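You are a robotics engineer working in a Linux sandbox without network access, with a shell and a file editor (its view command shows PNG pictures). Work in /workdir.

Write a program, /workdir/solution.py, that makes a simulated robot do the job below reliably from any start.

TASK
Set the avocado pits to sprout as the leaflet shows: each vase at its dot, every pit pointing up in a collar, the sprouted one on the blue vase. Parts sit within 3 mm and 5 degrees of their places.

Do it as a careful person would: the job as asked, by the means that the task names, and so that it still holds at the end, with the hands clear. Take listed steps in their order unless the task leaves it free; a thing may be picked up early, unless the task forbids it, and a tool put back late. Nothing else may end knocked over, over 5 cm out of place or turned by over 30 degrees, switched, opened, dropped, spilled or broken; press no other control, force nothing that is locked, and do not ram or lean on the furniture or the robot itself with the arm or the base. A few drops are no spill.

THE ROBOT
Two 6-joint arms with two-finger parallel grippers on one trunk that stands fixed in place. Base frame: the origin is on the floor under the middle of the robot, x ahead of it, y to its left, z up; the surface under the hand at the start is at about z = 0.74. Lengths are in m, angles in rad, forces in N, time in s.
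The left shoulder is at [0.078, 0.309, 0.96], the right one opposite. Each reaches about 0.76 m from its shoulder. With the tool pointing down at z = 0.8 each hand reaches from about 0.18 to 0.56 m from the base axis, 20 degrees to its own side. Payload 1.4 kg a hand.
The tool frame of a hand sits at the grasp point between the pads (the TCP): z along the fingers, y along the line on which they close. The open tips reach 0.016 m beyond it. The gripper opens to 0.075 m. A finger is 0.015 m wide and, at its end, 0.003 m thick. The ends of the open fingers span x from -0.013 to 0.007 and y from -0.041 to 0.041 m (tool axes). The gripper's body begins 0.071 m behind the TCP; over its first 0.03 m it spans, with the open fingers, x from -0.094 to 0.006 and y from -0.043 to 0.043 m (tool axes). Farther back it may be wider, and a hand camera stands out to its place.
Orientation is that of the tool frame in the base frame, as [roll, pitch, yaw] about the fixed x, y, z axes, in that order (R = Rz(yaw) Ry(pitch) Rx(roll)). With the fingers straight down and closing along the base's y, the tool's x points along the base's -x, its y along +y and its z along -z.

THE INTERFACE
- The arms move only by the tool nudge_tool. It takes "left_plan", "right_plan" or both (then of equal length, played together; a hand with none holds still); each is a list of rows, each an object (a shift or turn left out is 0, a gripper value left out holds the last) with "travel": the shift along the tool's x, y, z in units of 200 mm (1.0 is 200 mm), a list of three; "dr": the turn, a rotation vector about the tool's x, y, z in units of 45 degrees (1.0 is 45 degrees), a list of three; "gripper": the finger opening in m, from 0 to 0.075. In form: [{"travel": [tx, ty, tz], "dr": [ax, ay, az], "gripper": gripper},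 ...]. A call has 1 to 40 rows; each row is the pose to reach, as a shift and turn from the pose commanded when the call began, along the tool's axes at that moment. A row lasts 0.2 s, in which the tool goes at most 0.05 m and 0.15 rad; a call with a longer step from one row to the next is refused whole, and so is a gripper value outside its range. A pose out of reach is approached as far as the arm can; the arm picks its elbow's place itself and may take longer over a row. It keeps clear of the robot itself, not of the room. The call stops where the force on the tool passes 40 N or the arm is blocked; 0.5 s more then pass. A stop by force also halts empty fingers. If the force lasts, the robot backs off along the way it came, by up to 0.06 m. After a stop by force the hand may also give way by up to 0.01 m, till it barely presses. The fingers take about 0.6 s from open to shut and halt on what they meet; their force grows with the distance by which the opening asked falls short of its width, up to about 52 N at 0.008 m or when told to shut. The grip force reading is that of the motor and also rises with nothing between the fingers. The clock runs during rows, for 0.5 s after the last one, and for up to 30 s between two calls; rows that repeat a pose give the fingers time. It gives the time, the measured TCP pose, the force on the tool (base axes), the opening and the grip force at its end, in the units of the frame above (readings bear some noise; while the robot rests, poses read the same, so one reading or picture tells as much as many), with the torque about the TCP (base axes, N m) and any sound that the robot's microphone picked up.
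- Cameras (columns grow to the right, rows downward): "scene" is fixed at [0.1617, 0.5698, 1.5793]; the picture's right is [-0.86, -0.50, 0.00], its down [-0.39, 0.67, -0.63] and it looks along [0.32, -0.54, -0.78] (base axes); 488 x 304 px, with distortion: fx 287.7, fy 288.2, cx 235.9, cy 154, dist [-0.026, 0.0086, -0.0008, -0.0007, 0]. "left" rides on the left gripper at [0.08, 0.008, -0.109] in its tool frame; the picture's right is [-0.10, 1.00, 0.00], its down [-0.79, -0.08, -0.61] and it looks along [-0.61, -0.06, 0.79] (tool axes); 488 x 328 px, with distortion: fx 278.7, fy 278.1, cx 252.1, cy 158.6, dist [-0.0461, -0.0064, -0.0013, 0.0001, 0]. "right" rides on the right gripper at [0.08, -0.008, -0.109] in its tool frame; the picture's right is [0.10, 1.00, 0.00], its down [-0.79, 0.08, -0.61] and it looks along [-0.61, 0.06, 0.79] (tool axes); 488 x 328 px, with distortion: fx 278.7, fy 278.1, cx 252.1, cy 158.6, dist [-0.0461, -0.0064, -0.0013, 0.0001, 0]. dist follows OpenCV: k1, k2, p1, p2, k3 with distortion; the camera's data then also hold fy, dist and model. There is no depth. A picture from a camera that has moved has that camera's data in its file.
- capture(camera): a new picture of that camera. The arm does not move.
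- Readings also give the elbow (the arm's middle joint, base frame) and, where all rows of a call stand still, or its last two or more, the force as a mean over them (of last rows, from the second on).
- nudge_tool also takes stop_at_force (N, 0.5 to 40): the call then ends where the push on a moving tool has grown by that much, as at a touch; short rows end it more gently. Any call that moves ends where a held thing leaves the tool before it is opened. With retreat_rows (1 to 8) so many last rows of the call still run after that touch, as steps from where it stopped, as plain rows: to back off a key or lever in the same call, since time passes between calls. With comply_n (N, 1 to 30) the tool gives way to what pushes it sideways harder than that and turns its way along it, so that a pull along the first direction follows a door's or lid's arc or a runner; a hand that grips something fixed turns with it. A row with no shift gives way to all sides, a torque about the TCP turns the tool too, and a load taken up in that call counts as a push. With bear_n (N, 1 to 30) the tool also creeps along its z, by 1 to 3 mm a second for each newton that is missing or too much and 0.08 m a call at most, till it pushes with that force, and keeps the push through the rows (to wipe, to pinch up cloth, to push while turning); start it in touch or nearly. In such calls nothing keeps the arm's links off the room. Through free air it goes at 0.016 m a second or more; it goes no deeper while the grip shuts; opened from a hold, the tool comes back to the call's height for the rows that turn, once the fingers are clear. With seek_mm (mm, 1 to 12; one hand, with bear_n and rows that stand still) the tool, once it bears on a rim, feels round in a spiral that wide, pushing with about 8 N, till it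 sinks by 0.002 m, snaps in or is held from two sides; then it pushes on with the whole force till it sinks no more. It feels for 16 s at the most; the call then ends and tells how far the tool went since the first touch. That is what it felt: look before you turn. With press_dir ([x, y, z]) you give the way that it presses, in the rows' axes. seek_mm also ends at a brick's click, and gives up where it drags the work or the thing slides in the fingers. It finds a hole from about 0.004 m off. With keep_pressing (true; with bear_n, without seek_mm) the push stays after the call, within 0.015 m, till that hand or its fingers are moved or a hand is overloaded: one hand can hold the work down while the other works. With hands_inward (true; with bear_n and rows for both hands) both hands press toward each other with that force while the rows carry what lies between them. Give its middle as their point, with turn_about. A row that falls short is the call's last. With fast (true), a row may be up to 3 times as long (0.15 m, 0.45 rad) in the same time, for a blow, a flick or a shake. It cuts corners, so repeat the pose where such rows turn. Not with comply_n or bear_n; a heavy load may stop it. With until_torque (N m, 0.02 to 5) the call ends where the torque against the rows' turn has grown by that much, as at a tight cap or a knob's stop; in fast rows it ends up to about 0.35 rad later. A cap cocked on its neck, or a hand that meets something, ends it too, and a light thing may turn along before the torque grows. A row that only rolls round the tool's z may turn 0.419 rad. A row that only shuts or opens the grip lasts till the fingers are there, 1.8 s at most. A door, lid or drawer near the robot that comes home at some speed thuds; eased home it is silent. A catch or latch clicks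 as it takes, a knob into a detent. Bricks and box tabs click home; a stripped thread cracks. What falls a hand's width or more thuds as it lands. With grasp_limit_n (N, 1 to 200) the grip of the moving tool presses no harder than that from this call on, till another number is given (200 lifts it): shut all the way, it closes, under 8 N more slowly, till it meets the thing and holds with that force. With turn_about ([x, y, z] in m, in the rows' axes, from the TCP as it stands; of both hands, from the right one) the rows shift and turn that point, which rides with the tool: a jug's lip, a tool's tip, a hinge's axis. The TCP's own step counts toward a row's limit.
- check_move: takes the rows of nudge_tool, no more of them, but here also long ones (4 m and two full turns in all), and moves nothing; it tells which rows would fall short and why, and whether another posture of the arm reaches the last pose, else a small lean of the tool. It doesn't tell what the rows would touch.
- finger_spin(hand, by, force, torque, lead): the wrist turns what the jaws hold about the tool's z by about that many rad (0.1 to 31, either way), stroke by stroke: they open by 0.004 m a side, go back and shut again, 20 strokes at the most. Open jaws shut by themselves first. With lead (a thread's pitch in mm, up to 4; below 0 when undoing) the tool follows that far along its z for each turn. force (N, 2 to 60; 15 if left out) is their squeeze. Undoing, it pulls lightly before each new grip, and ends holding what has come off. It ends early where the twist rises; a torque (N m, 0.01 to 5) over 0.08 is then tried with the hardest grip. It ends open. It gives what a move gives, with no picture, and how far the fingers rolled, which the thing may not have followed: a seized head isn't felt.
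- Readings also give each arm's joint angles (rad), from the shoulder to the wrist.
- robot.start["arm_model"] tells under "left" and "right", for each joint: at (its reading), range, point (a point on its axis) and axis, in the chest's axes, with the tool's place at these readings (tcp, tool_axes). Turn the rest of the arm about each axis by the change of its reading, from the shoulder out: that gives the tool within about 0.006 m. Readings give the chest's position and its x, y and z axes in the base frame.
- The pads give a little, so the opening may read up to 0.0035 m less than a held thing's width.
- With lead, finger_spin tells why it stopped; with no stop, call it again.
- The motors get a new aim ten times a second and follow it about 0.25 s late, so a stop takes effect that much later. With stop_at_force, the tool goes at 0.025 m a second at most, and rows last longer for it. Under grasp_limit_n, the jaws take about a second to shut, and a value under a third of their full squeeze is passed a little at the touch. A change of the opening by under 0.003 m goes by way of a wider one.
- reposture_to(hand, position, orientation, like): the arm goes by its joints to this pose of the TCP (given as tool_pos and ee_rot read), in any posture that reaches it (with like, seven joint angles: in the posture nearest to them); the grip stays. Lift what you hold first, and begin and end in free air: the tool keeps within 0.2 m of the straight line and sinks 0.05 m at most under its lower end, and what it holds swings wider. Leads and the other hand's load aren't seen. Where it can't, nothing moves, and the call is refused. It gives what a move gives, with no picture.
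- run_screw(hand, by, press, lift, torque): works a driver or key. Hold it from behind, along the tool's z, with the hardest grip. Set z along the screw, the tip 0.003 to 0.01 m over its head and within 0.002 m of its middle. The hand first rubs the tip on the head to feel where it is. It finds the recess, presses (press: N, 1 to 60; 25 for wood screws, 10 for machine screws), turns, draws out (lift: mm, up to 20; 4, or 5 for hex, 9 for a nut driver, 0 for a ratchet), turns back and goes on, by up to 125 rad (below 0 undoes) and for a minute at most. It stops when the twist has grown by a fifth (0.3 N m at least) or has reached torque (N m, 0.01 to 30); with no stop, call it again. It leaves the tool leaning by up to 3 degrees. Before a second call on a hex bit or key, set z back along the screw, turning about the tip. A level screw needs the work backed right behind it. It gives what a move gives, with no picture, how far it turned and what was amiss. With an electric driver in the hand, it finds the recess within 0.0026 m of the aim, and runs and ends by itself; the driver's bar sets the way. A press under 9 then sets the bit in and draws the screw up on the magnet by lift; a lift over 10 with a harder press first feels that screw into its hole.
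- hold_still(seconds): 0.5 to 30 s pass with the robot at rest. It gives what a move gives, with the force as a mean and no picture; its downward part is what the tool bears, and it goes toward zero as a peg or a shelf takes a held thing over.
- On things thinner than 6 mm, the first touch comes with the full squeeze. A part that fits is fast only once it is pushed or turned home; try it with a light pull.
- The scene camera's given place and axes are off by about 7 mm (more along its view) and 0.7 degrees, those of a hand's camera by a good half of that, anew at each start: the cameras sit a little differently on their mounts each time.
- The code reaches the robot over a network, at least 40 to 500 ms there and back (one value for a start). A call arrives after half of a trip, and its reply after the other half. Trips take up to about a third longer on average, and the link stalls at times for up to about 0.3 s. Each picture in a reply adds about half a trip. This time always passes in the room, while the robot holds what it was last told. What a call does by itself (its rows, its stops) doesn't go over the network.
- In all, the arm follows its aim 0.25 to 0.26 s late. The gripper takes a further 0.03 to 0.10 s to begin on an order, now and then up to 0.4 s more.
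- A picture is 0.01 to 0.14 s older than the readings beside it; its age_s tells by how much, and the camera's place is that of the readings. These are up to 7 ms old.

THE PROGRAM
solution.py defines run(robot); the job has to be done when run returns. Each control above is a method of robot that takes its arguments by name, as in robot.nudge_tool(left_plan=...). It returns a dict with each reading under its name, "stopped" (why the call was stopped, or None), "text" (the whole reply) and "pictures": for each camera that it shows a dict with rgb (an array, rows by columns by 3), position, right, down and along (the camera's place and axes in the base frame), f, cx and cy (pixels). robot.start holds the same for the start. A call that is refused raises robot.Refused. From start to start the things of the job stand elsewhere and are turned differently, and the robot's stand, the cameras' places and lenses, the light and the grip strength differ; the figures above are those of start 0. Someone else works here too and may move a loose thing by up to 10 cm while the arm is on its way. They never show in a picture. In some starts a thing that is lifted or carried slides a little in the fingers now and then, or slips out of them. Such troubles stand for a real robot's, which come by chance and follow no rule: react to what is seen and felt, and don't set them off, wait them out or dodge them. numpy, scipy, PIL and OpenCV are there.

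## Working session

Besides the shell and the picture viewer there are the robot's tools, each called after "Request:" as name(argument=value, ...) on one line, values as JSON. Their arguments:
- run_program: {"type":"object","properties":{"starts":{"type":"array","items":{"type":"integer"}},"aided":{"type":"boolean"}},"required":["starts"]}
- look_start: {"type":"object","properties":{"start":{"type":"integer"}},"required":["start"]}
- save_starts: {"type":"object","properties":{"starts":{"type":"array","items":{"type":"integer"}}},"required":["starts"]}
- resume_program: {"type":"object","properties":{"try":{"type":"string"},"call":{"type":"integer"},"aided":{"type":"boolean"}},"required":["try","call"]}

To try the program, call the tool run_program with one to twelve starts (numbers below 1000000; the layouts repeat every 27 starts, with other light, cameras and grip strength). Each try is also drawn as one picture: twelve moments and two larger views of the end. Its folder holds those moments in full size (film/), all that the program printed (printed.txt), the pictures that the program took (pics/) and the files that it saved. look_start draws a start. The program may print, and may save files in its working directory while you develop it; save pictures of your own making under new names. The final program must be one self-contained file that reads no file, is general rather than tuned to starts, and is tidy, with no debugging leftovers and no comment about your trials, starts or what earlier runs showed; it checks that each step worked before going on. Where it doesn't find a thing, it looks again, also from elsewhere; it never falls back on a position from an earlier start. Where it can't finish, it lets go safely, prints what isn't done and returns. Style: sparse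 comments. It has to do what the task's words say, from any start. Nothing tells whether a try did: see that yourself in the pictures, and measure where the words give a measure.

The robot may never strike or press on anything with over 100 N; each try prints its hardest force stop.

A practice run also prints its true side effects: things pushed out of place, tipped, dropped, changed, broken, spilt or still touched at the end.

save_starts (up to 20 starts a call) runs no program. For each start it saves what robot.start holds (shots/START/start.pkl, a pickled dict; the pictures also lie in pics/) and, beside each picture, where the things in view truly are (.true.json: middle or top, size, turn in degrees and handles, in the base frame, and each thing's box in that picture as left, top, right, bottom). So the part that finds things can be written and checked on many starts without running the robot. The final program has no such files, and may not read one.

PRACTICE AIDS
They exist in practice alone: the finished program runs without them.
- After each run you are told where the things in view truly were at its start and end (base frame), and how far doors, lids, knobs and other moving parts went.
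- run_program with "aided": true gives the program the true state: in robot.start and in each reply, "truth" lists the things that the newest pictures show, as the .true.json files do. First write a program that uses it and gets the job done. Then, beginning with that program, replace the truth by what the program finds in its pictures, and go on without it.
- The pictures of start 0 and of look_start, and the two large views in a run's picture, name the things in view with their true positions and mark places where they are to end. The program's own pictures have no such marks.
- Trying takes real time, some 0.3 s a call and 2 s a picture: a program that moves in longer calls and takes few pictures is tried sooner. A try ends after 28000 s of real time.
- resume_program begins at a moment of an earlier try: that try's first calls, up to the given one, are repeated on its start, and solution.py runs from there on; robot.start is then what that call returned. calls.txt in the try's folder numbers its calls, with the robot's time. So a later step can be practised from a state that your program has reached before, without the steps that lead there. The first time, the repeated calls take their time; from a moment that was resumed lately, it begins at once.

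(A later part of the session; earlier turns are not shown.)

```bash
cd /workdir; cat src/parts.py
```

```text
from shapes import *


def upright(axis):
    """A rotation whose z is the axis."""
    return rot(np.cross(UP, axis) * angle(UP, axis) / max(np.hypot(*axis[:2]), 1e-9) if axis[2] > -0.99999 else
               [np.pi, 0, 0])


class Shape:
    """A body of revolution. Profiles are (radius, height over the foot) in mm: up the outside, down the inside.

    rings are the creases that show as edges: radius, height, and the shade toward the outside (see Edges).
    """
    CELL, PAD = 0.0005, 0.03

    def __init__(self, kind, tint, outside, inside=(), rings=(), extra=()):
        self.kind, self.tint = kind, tint
        self.outside = np.array(outside, float) / 1000
        self.radius, self.height = self.outside.max(0)
        self.rings = [(r / 1000, z / 1000, shade) for r, z, shade in rings]
        self.profile = np.array([*outside, *extra, *inside], float) / 1000
        self.top = self.profile[:, 1].max()
        self.body = self.distance_table(np.array([*outside, *inside], float) / 1000)
        self.table = self.distance_table(self.profile) if len(extra) else self.body
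        flat = np.c_[self.outside[:, 0], 0 * self.outside[:, 0], self.outside[:, 1]]
        P = polyline(flat, 0.0002)[0][:, ::2]
        self.curve = gaussian_filter1d(P, 1.2, axis=0, mode='nearest')
        slope = unit(np.gradient(gaussian_filter1d(P, 6.0 if kind == 'pit' else 1.5, axis=0, mode='nearest'), axis=0))
        self.normals = np.c_[slope[:, 1], -slope[:, 0]]
        self.skin = np.vstack([circle(max(int(r / 0.0012), 6))[0] * r + z * UP for r, z in
                               [*self.outside[1:-1:3 if kind == 'pit' else 1], *P[::45], *np.array(extra).reshape(-1, 2) / 1000]])

    def width(self, z):
        return 2 * float(np.interp(z, self.outside[:, 1], self.outside[:, 0]))

    def distance_table(self, profile):
        ring = np.vstack([profile, profile[::-1] * [-1, 1]])
        mask = np.zeros(np.round(np.array([self.top + 2 * self.PAD, 4 * self.PAD]) / self.CELL * 4).astype(int), np.uint8)
        cv2.fillPoly(mask, [np.round((ring + [2 * self.PAD, self.PAD]) / self.CELL * 4).astype(np.int32)], 1)
        field = np.where(mask, 1 - distance_transform_edt(mask), distance_transform_edt(1 - mask)) * self.CELL / 4
        return field[::4, mask.shape[1] // 2::4].astype(np.float32)

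    def distance(self, r, z, table):
        i, j = (z + self.PAD) / self.CELL, r / self.CELL
        a, b = np.clip(i, 0, table.shape[0] - 1), np.minimum(j, table.shape[1] - 1)
        near = table[(a + 0.5).astype(int), (b + 0.5).astype(int)]
        return near + 0.9 * self.CELL * np.hypot(i - a, j - b)

    def outline(self, eye, spacing):
        """Points, tangents, outward directions, shades and tints of the edges seen from an eye, in the shape's frame."""
        (r, z), (nr, nz) = self.curve.T, self.normals.T
        reach, turn = max(np.hypot(*eye[:2]), 1e-6), rz(np.arctan2(eye[1], eye[0]))
        cos = (nr * r - nz * (eye[2] - z)) / (np.maximum(nr, 1e-6) * reach)
        out = []
        live = (np.minimum(cos[:-1], cos[1:]) < 1) & (np.maximum(cos[:-1], cos[1:]) > -1)
        for run in np.split(np.arange(len(live)), np.flatnonzero(np.diff(live)) + 1):
            if not live[run[0]]:
                continue
            k = np.arange(run[0], run[-1] + 2)
            phi = np.arccos(np.clip(cos[k], -1, 1))
            length = np.append(0, np.cumsum(np.sqrt(np.diff(r[k]) ** 2 + np.diff(z[k]) ** 2 + (r[k][1:] * np.diff(phi)) ** 2)))
            at = np.arange(spacing / 2, length[-1], spacing)
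            a, R, Z, NR, NZ = [np.interp(at, length, v) for v in (phi, r[k], z[k], nr[k], nz[k])]
            for c, s in ((np.cos(a), np.sin(a)), (np.cos(a), -np.sin(a))):
                P, outward = np.c_[R * c, R * s, Z] @ turn.T, np.c_[NR * c, NR * s, NZ] @ turn.T
                out.append((P, unit(np.cross(outward, eye - P)), outward, np.zeros(len(P)), np.full(len(P), 0.6)))
        rim = np.vstack([np.ones((1, 3))] + [o[0] for o in out])
        for R, Z, shade in self.rings:
            radial, tangent = circle(int(2 * np.pi * R / spacing))
            P = radial * R + Z * UP
            fresh = np.linalg.norm(P[:, None] - rim, axis=2).min(1) > 0.7 * spacing
            out.append((P[fresh], tangent[fresh], radial[fresh], np.full(fresh.sum(), shade), np.zeros(fresh.sum())))
        return [np.concatenate(column) for column in zip(*out)]


class Body:
    """A shape at a place: T has its origin at the foot and its z along the axis."""

    def __init__(self, shape, T):
        self.shape, self.T = shape, T

    foot = property(lambda self: self.T[:3, 3])
    axis = property(lambda self: self.T[:3, 2])
    centre = property(lambda self: self.foot + self.axis * self.shape.height / 2)
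    bound = property(lambda self: np.hypot(self.shape.radius, self.shape.top - self.shape.height / 2))
    tilt = property(lambda self: angle(self.axis, UP))

    def moved(self, T):
        return Body(self.shape, T @ self.T)

    def distance(self, P, bare=False):
        d = P - self.foot
        z = d @ self.axis
        r = np.sqrt(np.maximum(np.einsum('...i,...i->...', d, d) - z * z, 0))
        return self.shape.distance(r, z, self.shape.body if bare else self.shape.table)

    def unhidden(self, P, eye):
        past = P[:, None] + unit(eye - P)[:, None] * np.arange(0.002, self.shape.height + 0.02, 0.002)[:, None]
        return self.distance(past, True).min(1) > -0.0006

    def edges(self, view, others=()):
        eye, R = view.C[:3, 3], self.T[:3, :3]
        spacing = np.linalg.norm(eye - self.centre) / (130 if self.shape.kind == 'pit' else 70)
        X, tangent, outward, shade, tint = self.shape.outline(apply(inv(self.T), eye), spacing)
        P = apply(self.T, X)
        free = view.shows(P) & self.unhidden(P, eye)
        free[free] = in_sight(P[free], eye, others, 0.001)
        # The glaze mirrors the table along a vase's flanks, which blurs them and makes them seem thinner.
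        flank = (self.shape.kind == 'vase') & (X[:, 2] > 0.0015) & (X[:, 2] < self.shape.height - 0.001)
        belly = flank & (X[:, 2] < self.shape.height - 0.028)
        P = apply(self.T, X - (0.0003 * flank + 0.0002 * belly)[:, None] * outward)
        return Edges(view, P[free], tangent[free] @ R.T, outward[free] @ R.T, shade[free], tint[free],
                     view.colour(self.shape.tint), (1 + 0.1 * flank + 1.4 * belly)[free])

    def showing(self, view, others=()):
        """The share of the near side that the view can see, and how much of that has the right colour."""
        eye, P = view.C[:3, 3], apply(self.T, self.shape.skin)
        P = P[self.distance(P + 0.004 * unit(eye - P), True) > 0.001]
        P = P[self.unhidden(P, eye) & (self.distance(P, True) < 0.001)]
        seen = P[view.shows(P)]
        seen = seen[in_sight(seen, eye, others, 0.001)]
        if len(seen) < 3:
            return 0.0, 0.0
        return len(seen) / len(P), float(view.sample(view.colour(self.shape.tint), view.project(seen)).mean())


def vase_shape(tint, h):
    lip = h - 0.5
    outside = [(0, 0), (22.8, 0), (23.5, 0.7), (23.5, h - 28), (20.7, h - 18), (19.3, h - 10), (19.5, lip), (16.5, lip)]
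    return Shape('vase', tint, outside, [(16.5, h - 10), (20.5, h - 28), (20.5, 4), (0, 4)],
                 [(19.5, lip, 0), (16.5, lip, 1)])


def pit_shape(extra=()):
    c = np.cos(np.linspace(0, np.pi, 34))
    return Shape('pit', 'pit', np.c_[np.sqrt(1 - c * c) * np.polyval([1.35, -0.4, 3.77, 17.45], c), 22.25 * (1 - c)], extra=extra)


SHAPES = {
    'orange': vase_shape('orange', 70), 'green': vase_shape('green', 90), 'blue': vase_shape('blue', 110),
    'collar': Shape('collar', 'collar', [(0, 0), (14, 0), (14, 9), (27.2, 16), (27.2, 26), (23.4, 26)],
                    [(11.4, 14), (11.4, 0.2), (0, 0.2)], [(27.2, 26, 0), (23.4, 26, 0)]),
    'pit': pit_shape(),
    'sprout': pit_shape([(3, 44.5), (5, 70), (13, 78), (13, 86), (0, 86)]),
}
STAND = Shape('stand', None, [(0, 0), (15.5, 0), (15.5, 10), (11.5, 10)], [(11.5, 0.2), (0, 0.2)])
```

```bash
cd /workdir; cat src/arm.py; cat t15.py
```

```text
from calib import *


class Arm:
    """One arm, moved in terms of where its tool really is."""

    trace, shots = [], []  #dbg

    def __init__(self, robot, hand):
        self.robot, self.hand = robot, hand
        self.errors, self.mount, self.slate = ERROR_MEAN.copy(), nominal_mount(hand), None
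        self.q, self.swing, self.stopped = joints_of(hand, robot.start[hand + '_joint angles']), 0.0, None
        self.note(robot.start)
        self.aim, self.lag = self.read, np.zeros(6)

    def note(self, reply):
        hand, waist = self.hand, self.q[0]
        self.q = joints_of(hand, reply[hand + '_joint angles'])
        self.read = pose(Rotation.from_euler('xyz', reply[hand + '_ee_rot']).as_matrix(), reply[hand + '_tool_pos'])
        exact = ik(hand, self.read)
        if exact is not None and np.abs(exact - self.q).max() < 0.002:
            self.q = (self.q + exact) / 2
        self.swing = np.clip(self.swing + (self.q[0] - waist) / max(-self.errors[PLAY], 1e-4), -1, 1)
        self.width = reply[hand + '_width']
        self.force = np.array(reply.get(hand + '_mean force', reply[hand + '_contact_force']))

    @property
    def tool(self):
        return true_tool(self.hand, self.errors, self.q, self.swing)

    def joints_for(self, T):
        """The joint readings at which the tool really is at T."""
        q = postures(self.hand, T)[0]
        turn = q[0] - postures(self.hand, self.tool)[0][0]
        swing = np.sign(turn) if abs(turn) > 0.0006 else self.swing
        for _ in range(3):
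            q = postures(self.hand, fk(self.hand, q) @ inv(true_tool(self.hand, self.errors, q, swing)) @ T)[0]
        return np.clip(q + max(FORE_BEND + LEAST_BEND - q[2], 0) * np.array([0, -0.5, 1, -0.5, 0, 0]), Q_LOW, Q_HIGH)

    def send(self, aims, opening=None, **options):
        """Plays a list of commanded poses; False if the robot stopped on the way."""
        for first in range(0, len(aims), 40):
            rows = []
            for T in aims[first:first + 40]:
                D = inv(self.aim) @ T
                rows.append({'travel': (D[:3, 3] / 0.2).tolist(), 'dr': (rotvec(D[:3, :3]) / (np.pi / 4)).tolist()})
                if opening is not None:
                    rows[-1]['gripper'] = float(opening)
            reply = self.robot.nudge_tool(**{self.hand + '_plan': rows}, **options)
            self.note(reply)
            self.stopped = reply['stopped'] or ('fell short' if 'out of reach' in reply['text'] else None)
            self.trace.append((self.hand, postures(self.hand, T)[0], self.q, len(rows), bool(self.stopped), options))  #dbg
            self.aim = self.read if self.stopped else T
            self.lag += 0.35 * (np.append(rotvec(self.read[:3, :3] @ self.aim[:3, :3].T), (self.read - self.aim)[:3, 3]) - self.lag)
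            if self.stopped: print('    STOP', self.stopped[:130], self.force, self.width, reply['text'][-400:] * ('short' in self.stopped))  #dbg
            if self.stopped:
                return False
        return True

    def travel(self, poses, opening=None, pace=1.0):
        """Goes through tool poses, by the joints."""
        way = [postures(self.hand, self.aim)[0], *map(self.joints_for, poses)]
        aims = []
        for a, b in zip(way[:-1], way[1:]):
            shift, turn = gap(fk(self.hand, a), fk(self.hand, b))
            n = int(max(np.abs(b - a).max() / 0.08, shift / 0.025 / pace, turn / 0.08)) + 2
            while True:
                part = fk(self.hand, a + (b - a) * (1 - np.cos(np.linspace(0, np.pi, n + 1)))[:, None] / 2)
                if np.all(np.array([gap(A, B) for A, B in zip(part[:-1], part[1:])]) < [0.045, 0.14]):
                    break
                n += 2
            aims += list(part[1:])
        if not self.send(aims + aims[-1:], opening):
            return False
        if gap(self.read, self.aim)[0] > 0.006:
            print('    late', (self.read - self.aim)[:3, 3] * 1e3, self.q[2])  #dbg
            self.send([self.aim] * 5)
        held_back = np.linalg.norm(np.maximum((self.read - self.aim)[:3, 3], [-1, -1, 0])) > 0.011
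        if held_back:
            self.send(aims[::-1][:8] + aims[::-1][:8][-1:] * 4)
            self.aim = self.read if gap(self.read, self.aim)[0] > 0.009 else self.aim
        return not held_back

    def glide(self, aim, step=0.008, **options):
        """Goes straight to a commanded pose."""
        shift, turn = gap(self.aim, aim)
        return self.send([*between(self.aim, aim, int(max(shift / step, turn / 0.05)) + 1), aim], **options)

    def move(self, T, **options):
        """Takes the tool straight to T, allowing for the way that it has lately trailed its command."""
        aim = fk(self.hand, self.joints_for(T)) @ inv(fk(self.hand, self.q)) @ self.read
        return self.glide(pose(rot(-self.lag[:3]) @ aim[:3, :3], aim[:3, 3] - self.lag[3:]), **options)

    def settle(self, T, within, **options):
        """Moves to T, and again while the joints' friction leaves the tool short of it."""
        for _ in range(7):
            if gap(self.tool, T)[0] < within and gap(self.tool, T)[1] < 0.008:
                break
            if not self.move(T, **options):
                return False
        return True

    def lower(self, T, stage):
        """Lowers the tool to T in stages, righting its course at each, till it rests; gives the height that is left."""
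        stalls, above = 0, self.tool[2, 3] - T[2, 3]
        while above > 0.0004 and stalls < 2:
            step, before = min(stage, above), above
            free = self.move(shifted(T, (above - step) * UP), stop_at_force=12)
            above = self.tool[2, 3] - T[2, 3]
            stalls += 2 * (not free) + (before - above < 0.35 * step)
            print('      lower', (self.tool - T)[:3, 3] * 1e3, self.force, 'lag %.1f' % ((self.read - self.aim)[2, 3] * 1e3))  #dbg
        return above

    def alight(self, T):
        """Comes straight down on T without pressing, anew if it lands to one side; gives the height that is left."""
        for _ in range(5):
            self.settle(shifted(T, 0.0025 * UP), 0.0008)
            self.glide(shifted(self.aim, (T - self.tool)[2, 3] * UP), 0.001, stop_at_force=12)
            miss = (self.tool - T)[:3, 3]
            print('      alight', miss * 1e3, self.force)  #dbg
            if np.hypot(*miss[:2]) < 0.001 and miss[2] < 0.001:
                break
        return miss[2]

    def grip(self, opening, **options):
        return self.send([self.aim] * 3, opening, **options)

    def look(self):
        return self.view(self.robot.capture(camera=self.hand)['pictures'][self.hand])

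    def view(self, pic):
        view = View(pic, self.tool @ self.mount)
        view.pic, view.hand, view.q, view.swing, view.width = pic, self.hand, self.q, self.swing, self.width
        self.shots.append(dict(pic=pic, hand=self.hand, q=self.q, swing=self.swing, width=self.width, truth=self.robot.truth, n=len(self.trace), things=self.robot.things()))  #dbg
        self.prepare(view)
        return view

    def prepare(self, view):
        view.hide(apply(inv(self.mount), gripper_skin(view.width)))
        if self.slate is not None:
            view.balance(self.slate)
import sys,pickle,re,numpy as np
sys.path.insert(0,'/workdir/src')
from job import *
np.set_printoptions(precision=1,suppress=True,linewidth=200)
H=dict(orange=.07,green=.09,blue=.11)
D=[]
for d in sys.argv[1:]:
    L,shots,cal=pickle.load(open(f'{d}/log.pkl','rb')); out=[]; lastpick=None
    for i,l in enumerate(L):
        if l['tag'].startswith('track') and l['tag'][6:] in H and L[min(i+1,len(L)-1)]['tag']=='in hand': lastpick=i; name=l['tag'][6:]; n=0
        if l['tag']=='under' and lastpick and L[i-1]['tag']=='in hand' and abs(l['T'][2,3]-.767)<.004:
            n+=1
            if n!=3: continue
            tr={t['name'].split()[0]:t for t in l['truth'] if 'centre' in t}
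            if name not in tr or 'stone' not in tr: continue
            v=Body(SHAPES[name],L[i-1]['T']); b=tr['stone']; a=np.radians(b['yaw'])
            ah=unit((v.centre-l['C'][:3,3])*[1,1,0]); F=np.array([ah,np.cross(UP,ah),UP])
            socks=[np.array(b['centre'])+k*.095*np.array([np.cos(a),np.sin(a),0]) for k in(-1,0,1)]
            ts=min(socks,key=lambda s:np.linalg.norm((s-v.centre)[:2])); es=min([apply(l['T'],[k*.095,0,0]) for k in(-1,0,1)],key=lambda s:np.linalg.norm((s-v.centre)[:2]))
            ev=F@(v.centre-tr[name]['centre'])*1e3; eb=F@(es-ts)*1e3
            p=L[lastpick]; tp=[t for t in p['truth'] if t['name'].startswith(name)][0]; vp=Body(SHAPES[name],p['T']); ah=unit((vp.centre-p['C'][:3,3])*[1,1,0]); F=np.array([ah,np.cross(UP,ah),UP])
            v0=Body(SHAPES[name],L[lastpick-1]['T'])
            print(d[5:],i,name[0],l['hand'][0],'far',F@(v0.centre-tp['centre'])*1e3,'pick',F@(vp.centre-tp['centre'])*1e3,'vase',ev,'block',eb,'diff %.1f %.1f'%tuple((ev-eb)[:2]))
            D.append((ev-eb)[:2])
print(np.mean(D,0),np.std(D,0))
```

```bash
cd /workdir; cat src/kin.py src/vision.py
```

```text
from functools import partial
import numpy as np
from scipy.spatial.transform import Rotation

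HANDS = ('left', 'right')
SIDE = {'left': 1.0, 'right': -1.0}
UP = np.array([0.0, 0.0, 1.0])
WRIST_TO_TCP = np.array([0.044, 0.0, 0.1663])
UPPER, FORE, FORE_BEND, LINK = 0.264, np.hypot(0.06, 0.245), np.arctan2(0.06, 0.245), 0.074
# The arm sways when its elbow is straighter than this.
LEAST_BEND = 0.24
Q_LOW = np.array([-2.5, -1.5, FORE_BEND, -1.536, -1.536, -2.059])
Q_HIGH = np.array([2.5, 2.05, 3.05, 1.536, 1.536, 2.059])


def unit(v):
    v = np.asarray(v, float)
    return v / (np.linalg.norm(v, axis=-1, keepdims=True) + 1e-12)


def rot(v):
    return Rotation.from_rotvec(np.asarray(v, float)).as_matrix()


def rotvec(R):
    return Rotation.from_matrix(R).as_rotvec()


def pose(R, p):
    T = np.zeros(np.broadcast_shapes(np.shape(R)[:-2], np.shape(p)[:-1]) + (4, 4))
    T[..., :3, :3], T[..., :3, 3], T[..., 3, 3] = R, p, 1
    return T


def inv(T):
    return pose(T[:3, :3].T, -T[:3, :3].T @ T[:3, 3])


def apply(T, pts):
    return np.asarray(pts, float) @ T[:3, :3].T + T[:3, 3]


def shifted(T, d):
    return pose(T[..., :3, :3], T[..., :3, 3] + d)


def turn_about(k, a):
    i, j = (k + 1) % 3, (k + 2) % 3
    R = np.zeros(np.shape(a) + (3, 3))
    R[..., k, k], R[..., i, i], R[..., j, j], R[..., j, i], R[..., i, j] = 1, np.cos(a), np.cos(a), np.sin(a), -np.sin(a)
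    return R


rx, ry, rz = [partial(turn_about, k) for k in range(3)]


def angle(a, b):
    return np.arctan2(np.linalg.norm(np.cross(a, b), axis=-1), np.sum(np.multiply(a, b), -1))


def between(A, B, n):
    """n poses on the straight way from A to B, ending at B."""
    t = np.arange(1, n + 1)[:, None] / n
    return pose(A[:3, :3] @ rot(t * rotvec(A[:3, :3].T @ B[:3, :3])), A[:3, 3] + t * (B[:3, 3] - A[:3, 3]))


def gap(A, B):
    """The shift and the turn from one pose to another."""
    return np.linalg.norm(B[:3, 3] - A[:3, 3]), np.linalg.norm(rotvec(A[:3, :3].T @ B[:3, :3]))


def arm_base(hand):
    return np.array([0.06, 0.3 * SIDE[hand], 0.96])


def joints_of(hand, read):
    """The six joint angles in a convention that is the same for both arms."""
    s = -SIDE[hand]
    return np.array([s * read[0], read[1], read[3], read[4], s * (read[5] - np.pi / 2), s * read[6]])


def chain(hand, q):
    """Joint points, joint axes and the tool pose; q may be a stack of postures."""
    q0, q1, q2, q3, q4, q5 = np.moveaxis(q, -1, 0)
    R0 = rz(q0)
    base = arm_base(hand) + 0 * R0[..., 0]
    shoulder = base + 0.02 * R0[..., 0]
    elbow = shoulder + R0 @ ry(q1) @ [0, 0, UPPER]
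    knuckle = elbow + R0 @ ry(q1 + q2) @ [-0.06, 0, 0.245]
    R4 = R0 @ ry(q1 + q2 + q3)
    wrist = knuckle + R4[..., 2] * LINK
    R = R4 @ rx(q4) @ rz(q5)
    points = np.stack([base, shoulder, elbow, knuckle, wrist, wrist], -2)
    axes = np.stack([R0[..., 2], R0[..., 1], R0[..., 1], R0[..., 1], R4[..., 0], R[..., 2]], -2)
    return points, axes, pose(R, wrist + R @ WRIST_TO_TCP)


def fk(hand, q):
    return chain(hand, q)[2]


def postures(hand, T):
    """Elbow-up joint angles for a stack of tool poses, and how far each lies inside the joints' ranges."""
    R = T[..., :3, :3]
    x, y, z = np.moveaxis(T[..., :3, 3] - R @ WRIST_TO_TCP - arm_base(hand), -1, 0)
    q0 = np.arctan2(y, x)
    M = rz(-q0) @ R
    q4 = -np.arcsin(np.clip(M[..., 1, 2], -1, 1))
    pitch = np.arctan2(M[..., 0, 2], M[..., 2, 2]) % (2 * np.pi)
    q5 = np.arctan2(M[..., 1, 0], M[..., 1, 1])
    r, z = np.hypot(x, y) - 0.02 - LINK * np.sin(pitch), z - LINK * np.cos(pitch)
    c = np.clip((r * r + z * z - UPPER ** 2 - FORE ** 2) / (2 * UPPER * FORE), -1, 1)
    bend = np.arccos(c)
    q1 = np.arctan2(r, z) - np.arctan2(FORE * np.sin(bend), UPPER + FORE * c)
    q2 = bend + FORE_BEND
    q = np.stack([q0, q1, q2, pitch - q1 - q2, q4, q5], -1)
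    return q, np.minimum(q - Q_LOW, Q_HIGH - q)


def ik(hand, T):
    q, room = postures(hand, T)
    return q if room.min() > 1e-6 else None


def tool_axes(heading, lean, roll=0.0):
    """Tool orientation that leans from straight down toward a heading, then rolls about the fingers."""
    return rz(heading) @ ry(np.pi - lean) @ rz(roll)
import cv2
from scipy.ndimage import gaussian_filter1d
from kin import *

RNG = np.random.default_rng(0)


def ramp(v, zero, one):
    return np.clip((v - zero) / (one - zero), 0, 1)


# By the logarithms of red over green, of green over blue, and of the brightness.
TINTS = {
    'slate': lambda a, b, light: ramp(a + b, 0.55, 0.35) * ramp(light, 0.6, 0.42),
    'stone': lambda a, b, light: ramp(light, 0.3, 0.55) * ramp(a + b, 0.12, 0.2) * ramp(a + b, 0.58, 0.46),
    'orange': lambda a, b, light: ramp(a, 0.34, 0.5),
    'green': lambda a, b, light: ramp(b - 2.2 * a, 0.18, 0.36) * ramp(b, 0.08, 0.2) * ramp(light, 0.7, 0.5),
    'blue': lambda a, b, light: ramp(0.4 * np.clip(a, 0, 0.15) - b, 0.04, 0.15),
    'collar': lambda a, b, light: ramp(light, 0.15, 0.4) * ramp(b, 0.22, 0.12),
    'pit': lambda a, b, light: ramp(a, 0.27, 0.37) * ramp(1.9 * a - b, 0.05, 0.15) * ramp(a, 0.6, 0.5),
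}


def twist(x, centre=(0, 0, 0)):
    """The rigid motion that turns by x[:3] about a centre and shifts by x[3:]."""
    R = rot(x[:3])
    return pose(R, centre - R @ centre + x[3:])


def camera_pose(pic):
    u, _, vt = np.linalg.svd(np.array([pic['right'], pic['down'], pic['along']], float).T)
    return pose(u @ vt, pic['position'])


class View:
    """A picture with its camera's pose, and the depth of the gripper where that hides the scene."""

    def __init__(self, pic, C):
        self.C = C
        self.focal = np.array([pic['f'], pic.get('fy', pic['f'])])
        self.middle = np.array([pic['cx'], pic['cy']])
        self.dist = np.array(pic.get('dist', np.zeros(5)), float)
        self.rgb = cv2.GaussianBlur(np.asarray(pic['rgb'], np.float32), (0, 0), 0.7)
        self.size = np.array(self.rgb.shape[1::-1])
        self.near = np.full(self.rgb.shape[:2], np.inf, np.float32)
        self.slate, self.tints = np.array([90.0, 87.0, 77.0]), {}

    def local_to_pixel(self, X):
        xy = X[..., :2] / np.maximum(X[..., 2:], 1e-3)
        x, y = xy[..., 0], xy[..., 1]
        k1, k2, p1, p2, _ = self.dist
        r = np.minimum(x * x + y * y, 2.0)
        d = 1 + k1 * r + k2 * r * r
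        bent = [x * d + 2 * p1 * x * y + p2 * (r + 2 * x * x), y * d + p1 * (r + 2 * y * y) + 2 * p2 * x * y]
        return np.stack(bent, -1) * self.focal + self.middle

    def local(self, P):
        return (np.asarray(P) - self.C[:3, 3]) @ self.C[:3, :3]

    def project(self, P):
        return self.local_to_pixel(self.local(P))

    def ray(self, uv):
        X = np.append((np.asarray(uv) - self.middle) / self.focal, 1.0)
        for _ in range(4):
            X[:2] += (uv - self.local_to_pixel(X)) / self.focal
        return unit(self.C[:3, :3] @ X)

    def sample(self, image, uv):
        uv = np.asarray(uv, np.float32)
        flat = uv.ndim == 2
        out = cv2.remap(image, uv[:, None] if flat else uv, None, cv2.INTER_LINEAR, borderMode=cv2.BORDER_REPLICATE)
        return out[:, 0] if flat else out

    def shows(self, P, border=2):
        X = self.local(P)
        uv = self.local_to_pixel(X)
        inside = (X[..., 2] > 0.03) & np.all((uv >= border) & (uv <= self.size - 1 - border), -1)
        ij = np.clip(np.round(uv), 0, self.size - 1).astype(int)
        return inside & (X[..., 2] < self.near[ij[..., 1], ij[..., 0]])

    def colour(self, name):
        """How much each pixel looks like a part, judged against the colour of the slate board."""
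        if name not in self.tints:
            red, light, blue = np.moveaxis(np.log((self.rgb + 3) / (self.slate + 3)), 2, 0)
            self.tints[name] = TINTS[name](red - light, light - blue, light).astype(np.float32)
        return self.tints[name]

    def balance(self, slate):
        self.slate, self.tints = slate, {}

    def hide(self, X):
        """Marks the surface through these points, given in the camera's frame, as hiding what is behind it."""
        ij = np.round(self.local_to_pixel(X)).astype(int)
        ok = (X[:, 2] > 0.02) & np.all((ij >= 0) & (ij < self.size), 1)
        self.near[:] = np.inf
        np.minimum.at(self.near, (ij[ok, 1], ij[ok, 0]), X[ok, 2])
        self.near = cv2.erode(self.near, np.ones((7, 7), np.uint8))


class Edges:
    """Points on a model's edges, each with the line across which its edge is sought in a view.

    P are the points, tangent the edges' directions. shade is +1 where the picture should get brighter toward
    `outward`, -1 where darker and 0 where unknown; tint weighs a colour map that should end at the edge;
    blur is over 1 for edges that are less sure than most.
    """

    def __init__(self, view, P, tangent, outward, shade=0.0, tint=0.0, colour=None, blur=1.0):
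        keep = view.shows(P)
        self.view, self.colour, self.P = view, colour, P[keep]
        self.shade = np.broadcast_to(shade, len(P))[keep]
        self.tint = np.broadcast_to(tint, len(P))[keep]
        self.blur = np.broadcast_to(blur, len(P))[keep]
        self.uv = view.project(self.P)
        flow = np.stack([view.project(self.P + 1e-5 * e) - self.uv for e in np.eye(3)], -1) / 1e-5
        along = unit(np.einsum('nij,nj->ni', flow, tangent[keep]))
        normal = np.stack([-along[:, 1], along[:, 0]], 1)
        pull = np.einsum('ni,nij->nj', normal, flow)
        sign = np.where(np.sum(pull * outward[keep], 1) < 0, -1.0, 1.0)[:, None]
        self.along, self.normal, self.pull = along, normal * sign, pull * sign
        self.J = None

    def moved_about(self, centre):
        """Pixels that each edge moves for a twist about the centre."""
        return np.hstack([np.cross(self.P - centre, self.pull), self.pull])

    def profiles(self, offsets):
        """Edge contrast, and the merit of an edge, at each offset along each line."""
        def read(image, across, aside=0.0):
            at = self.uv[:, None] + (offsets + across)[:, None] * self.normal[:, None] + aside * self.along[:, None]
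            return self.view.sample(image, at)

        a, b, c, d = [read(self.view.rgb, i, j) for i in (-0.7, 0.7) for j in (-0.7, 0.7)]
        step, skew = (c + d - a - b) / 2, (b + d - a - c) / 2
        contrast = np.linalg.norm(step, axis=2)
        light = np.linalg.norm(a + b + c + d, axis=2) / 4 + 40
        merit = np.maximum(contrast - np.linalg.norm(skew, axis=2) - 1, 0) / light
        merit = merit ** 2 / (merit ** 2 + 0.04 ** 2) * (1 + np.minimum(merit, 0.3)) / 1.3
        merit[step.sum(2) * self.shade[:, None] < 0] = 0
        if self.colour is not None:
            drop = read(self.colour, -2.0) - read(self.colour, 2.5)
            merit *= np.clip(1 + self.tint[:, None] * (drop - 0.3), 0, 1.5)
        return contrast, merit


def coarse_search(edges, cov, gap):
    """The step, within the Gaussian (gap, cov), that lays the edges best on the picture's."""
    J = np.vstack([e.J for e in edges])
    L = np.linalg.cholesky(cov)
    _, strength, basis = np.linalg.svd(J @ L / np.sqrt(len(J)), full_matrices=False)
    L = L @ basis[strength > 0.25].T
    A, start = J @ L, J @ gap
    spread = np.sqrt(np.mean(np.sum(A * A, 1)))
    if spread < 0.7:
        return gap
    reach = int(min(3.5 * spread + 4, 60))
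    table = np.vstack([e.profiles(np.arange(-reach, reach + 1.0))[1] for e in edges])
    table -= np.median(table, axis=1, keepdims=True)
    sharpness = np.concatenate([1 / e.blur for e in edges])
    table *= (sharpness / sharpness.mean())[:, None]
    rows = np.arange(len(J)) * table.shape[1]
    mean, root = np.zeros(A.shape[1]), 1.3 * np.eye(A.shape[1])
    for _ in range(9):
        blur = max(0.25 * np.sqrt(np.mean(np.sum((A @ root) ** 2, 1))), 0.7)
        soft = gaussian_filter1d(table, blur, axis=1, mode='constant').ravel() * np.sqrt(blur)
        Z = mean + RNG.standard_normal((1200, len(mean))) @ root.T
        at = np.clip(Z @ A.T + start + reach + 0.5, 0, 2 * reach).astype(int)
        score = soft[at + rows].mean(1) - 0.002 * np.sum(Z * Z, 1)
        best = Z[np.argsort(-score)[:50]]
        mean = best[:25].mean(0)
        root = np.linalg.cholesky(1.3 * np.cov(best.T).reshape(len(mean), -1) + 1e-9 * np.eye(len(mean)))
    return gap + L @ mean


def nearest_edges(e, window):
    """For each line the offset of the best edge near it, and that edge's merit."""
    offsets = np.arange(-2 * window - 0.5, 2 * window + 0.6, 0.5)
    contrast, merit = e.profiles(offsets)
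    before, here, after = contrast[:, :-2], contrast[:, 1:-1], contrast[:, 2:]
    merit = merit[:, 1:-1] * ((here >= before) & (here > after))
    k = np.argmax(merit * np.exp(-0.5 * (offsets[1:-1] / window) ** 2), 1)
    pick = np.arange(len(k)), k
    shift = 0.25 * (before[pick] - after[pick]) / np.minimum(before[pick] - 2 * here[pick] + after[pick], -1e-6)
    return offsets[k + 1] + np.clip(shift, -0.5, 0.5), np.minimum(merit[pick], 1)


class Fit:
    """Fits the parameters x of a model, known as a Gaussian, to pictures. model(x) gives a list of Edges."""

    def __init__(self, model, prior, cov, search=True):
        self.x, self.cov, self.support, self.count = prior.copy(), cov, 0.0, 0
        info = np.linalg.inv(cov)
        for stage, window in enumerate([None, 2.5, 1.5, 1.0, 1.0][0 if search else 1:]):
            edges = [e for e in model(self.x) if len(e.P)]
            self.count = sum(len(e.P) for e in edges)
            if self.count < 12:
                self.support = 0.0
                return
            if window is None:
                self.x = self.x + coarse_search(edges, cov, prior - self.x)
                continue
            J = np.vstack([e.J for e in edges])
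            offset, merit = np.hstack([nearest_edges(e, window) for e in edges])
            blur, step = np.concatenate([e.blur for e in edges]), np.zeros(len(prior))
            for _ in range(4):
                miss = offset - J @ step
                weight = merit / (1 + (miss / (0.45 * window * blur)) ** 2) ** 2 / 0.6 ** 2 / blur ** 3.5
                H = info + J.T @ (J * weight[:, None])
                step = np.linalg.solve(H, J.T @ (weight * offset) + info @ (prior - self.x))
            self.x, self.cov = self.x + step, np.linalg.inv(H)
            agree = np.minimum(merit / 0.5, 1) * np.exp(-0.5 * ((offset - J @ step) / 0.7) ** 2 / blur)
            self.support = float(agree.mean())
            self.edges, self.agree, self.miss = edges, agree, offset - J @ step


def polyline(points, spacing):
    """Points and tangents along a chain of straight pieces."""
    P, tangent = [], []
    for a, b in zip(np.asarray(points, float)[:-1], np.asarray(points, float)[1:]):
        n = max(int(round(np.linalg.norm(b - a) / spacing)), 1)
        P.append(a + (b - a) * (np.arange(n)[:, None] + 0.5) / n)
        tangent.append(np.tile(unit(b - a), (n, 1)))
    return np.vstack(P), np.vstack(tangent)


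def circle(n):
    """Radial and tangent directions round the z axis."""
    a = (np.arange(n) + 0.5) * 2 * np.pi / n
    return np.c_[np.cos(a), np.sin(a), 0 * a], np.c_[-np.sin(a), np.cos(a), 0 * a]


def fit_solid(solid, views, sd, others=(), frame=np.eye(3)):
    """Fits a solid's pose. sd holds the expected turns about, and shifts along, the frame's axes."""
    centre, n = solid.centre, len(views)
    to_world = np.kron(np.eye(2), frame)

    def model(x):
        out = []
        for k, view in enumerate(views):
            own, swell = slice(6 + 4 * k, 9 + 4 * k), 9 + 4 * k
            e = solid.moved(shifted(twist(to_world @ x[:6], centre), x[own])).edges(view, others)
            e.J = np.zeros((len(e.P), len(x)))
            e.J[:, :6], e.J[:, own], e.J[:, swell] = e.moved_about(centre) @ to_world, e.pull, e.blur > 1
            e.uv = e.uv + x[swell] * e.J[:, swell, None] * e.normal
            out.append(e)
        return out

    # Several views never agree exactly, so each may shift a little by itself, and its blurred edges may swell.
    spread = np.append(sd, np.tile([0.0006 if n > 1 else 1e-5] * 3 + [0.7], n))
    fit = Fit(model, np.zeros(len(spread)), np.diag(spread ** 2))
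    fit.solid = solid.moved(twist(to_world @ fit.x[:6], centre))
    return fit
```

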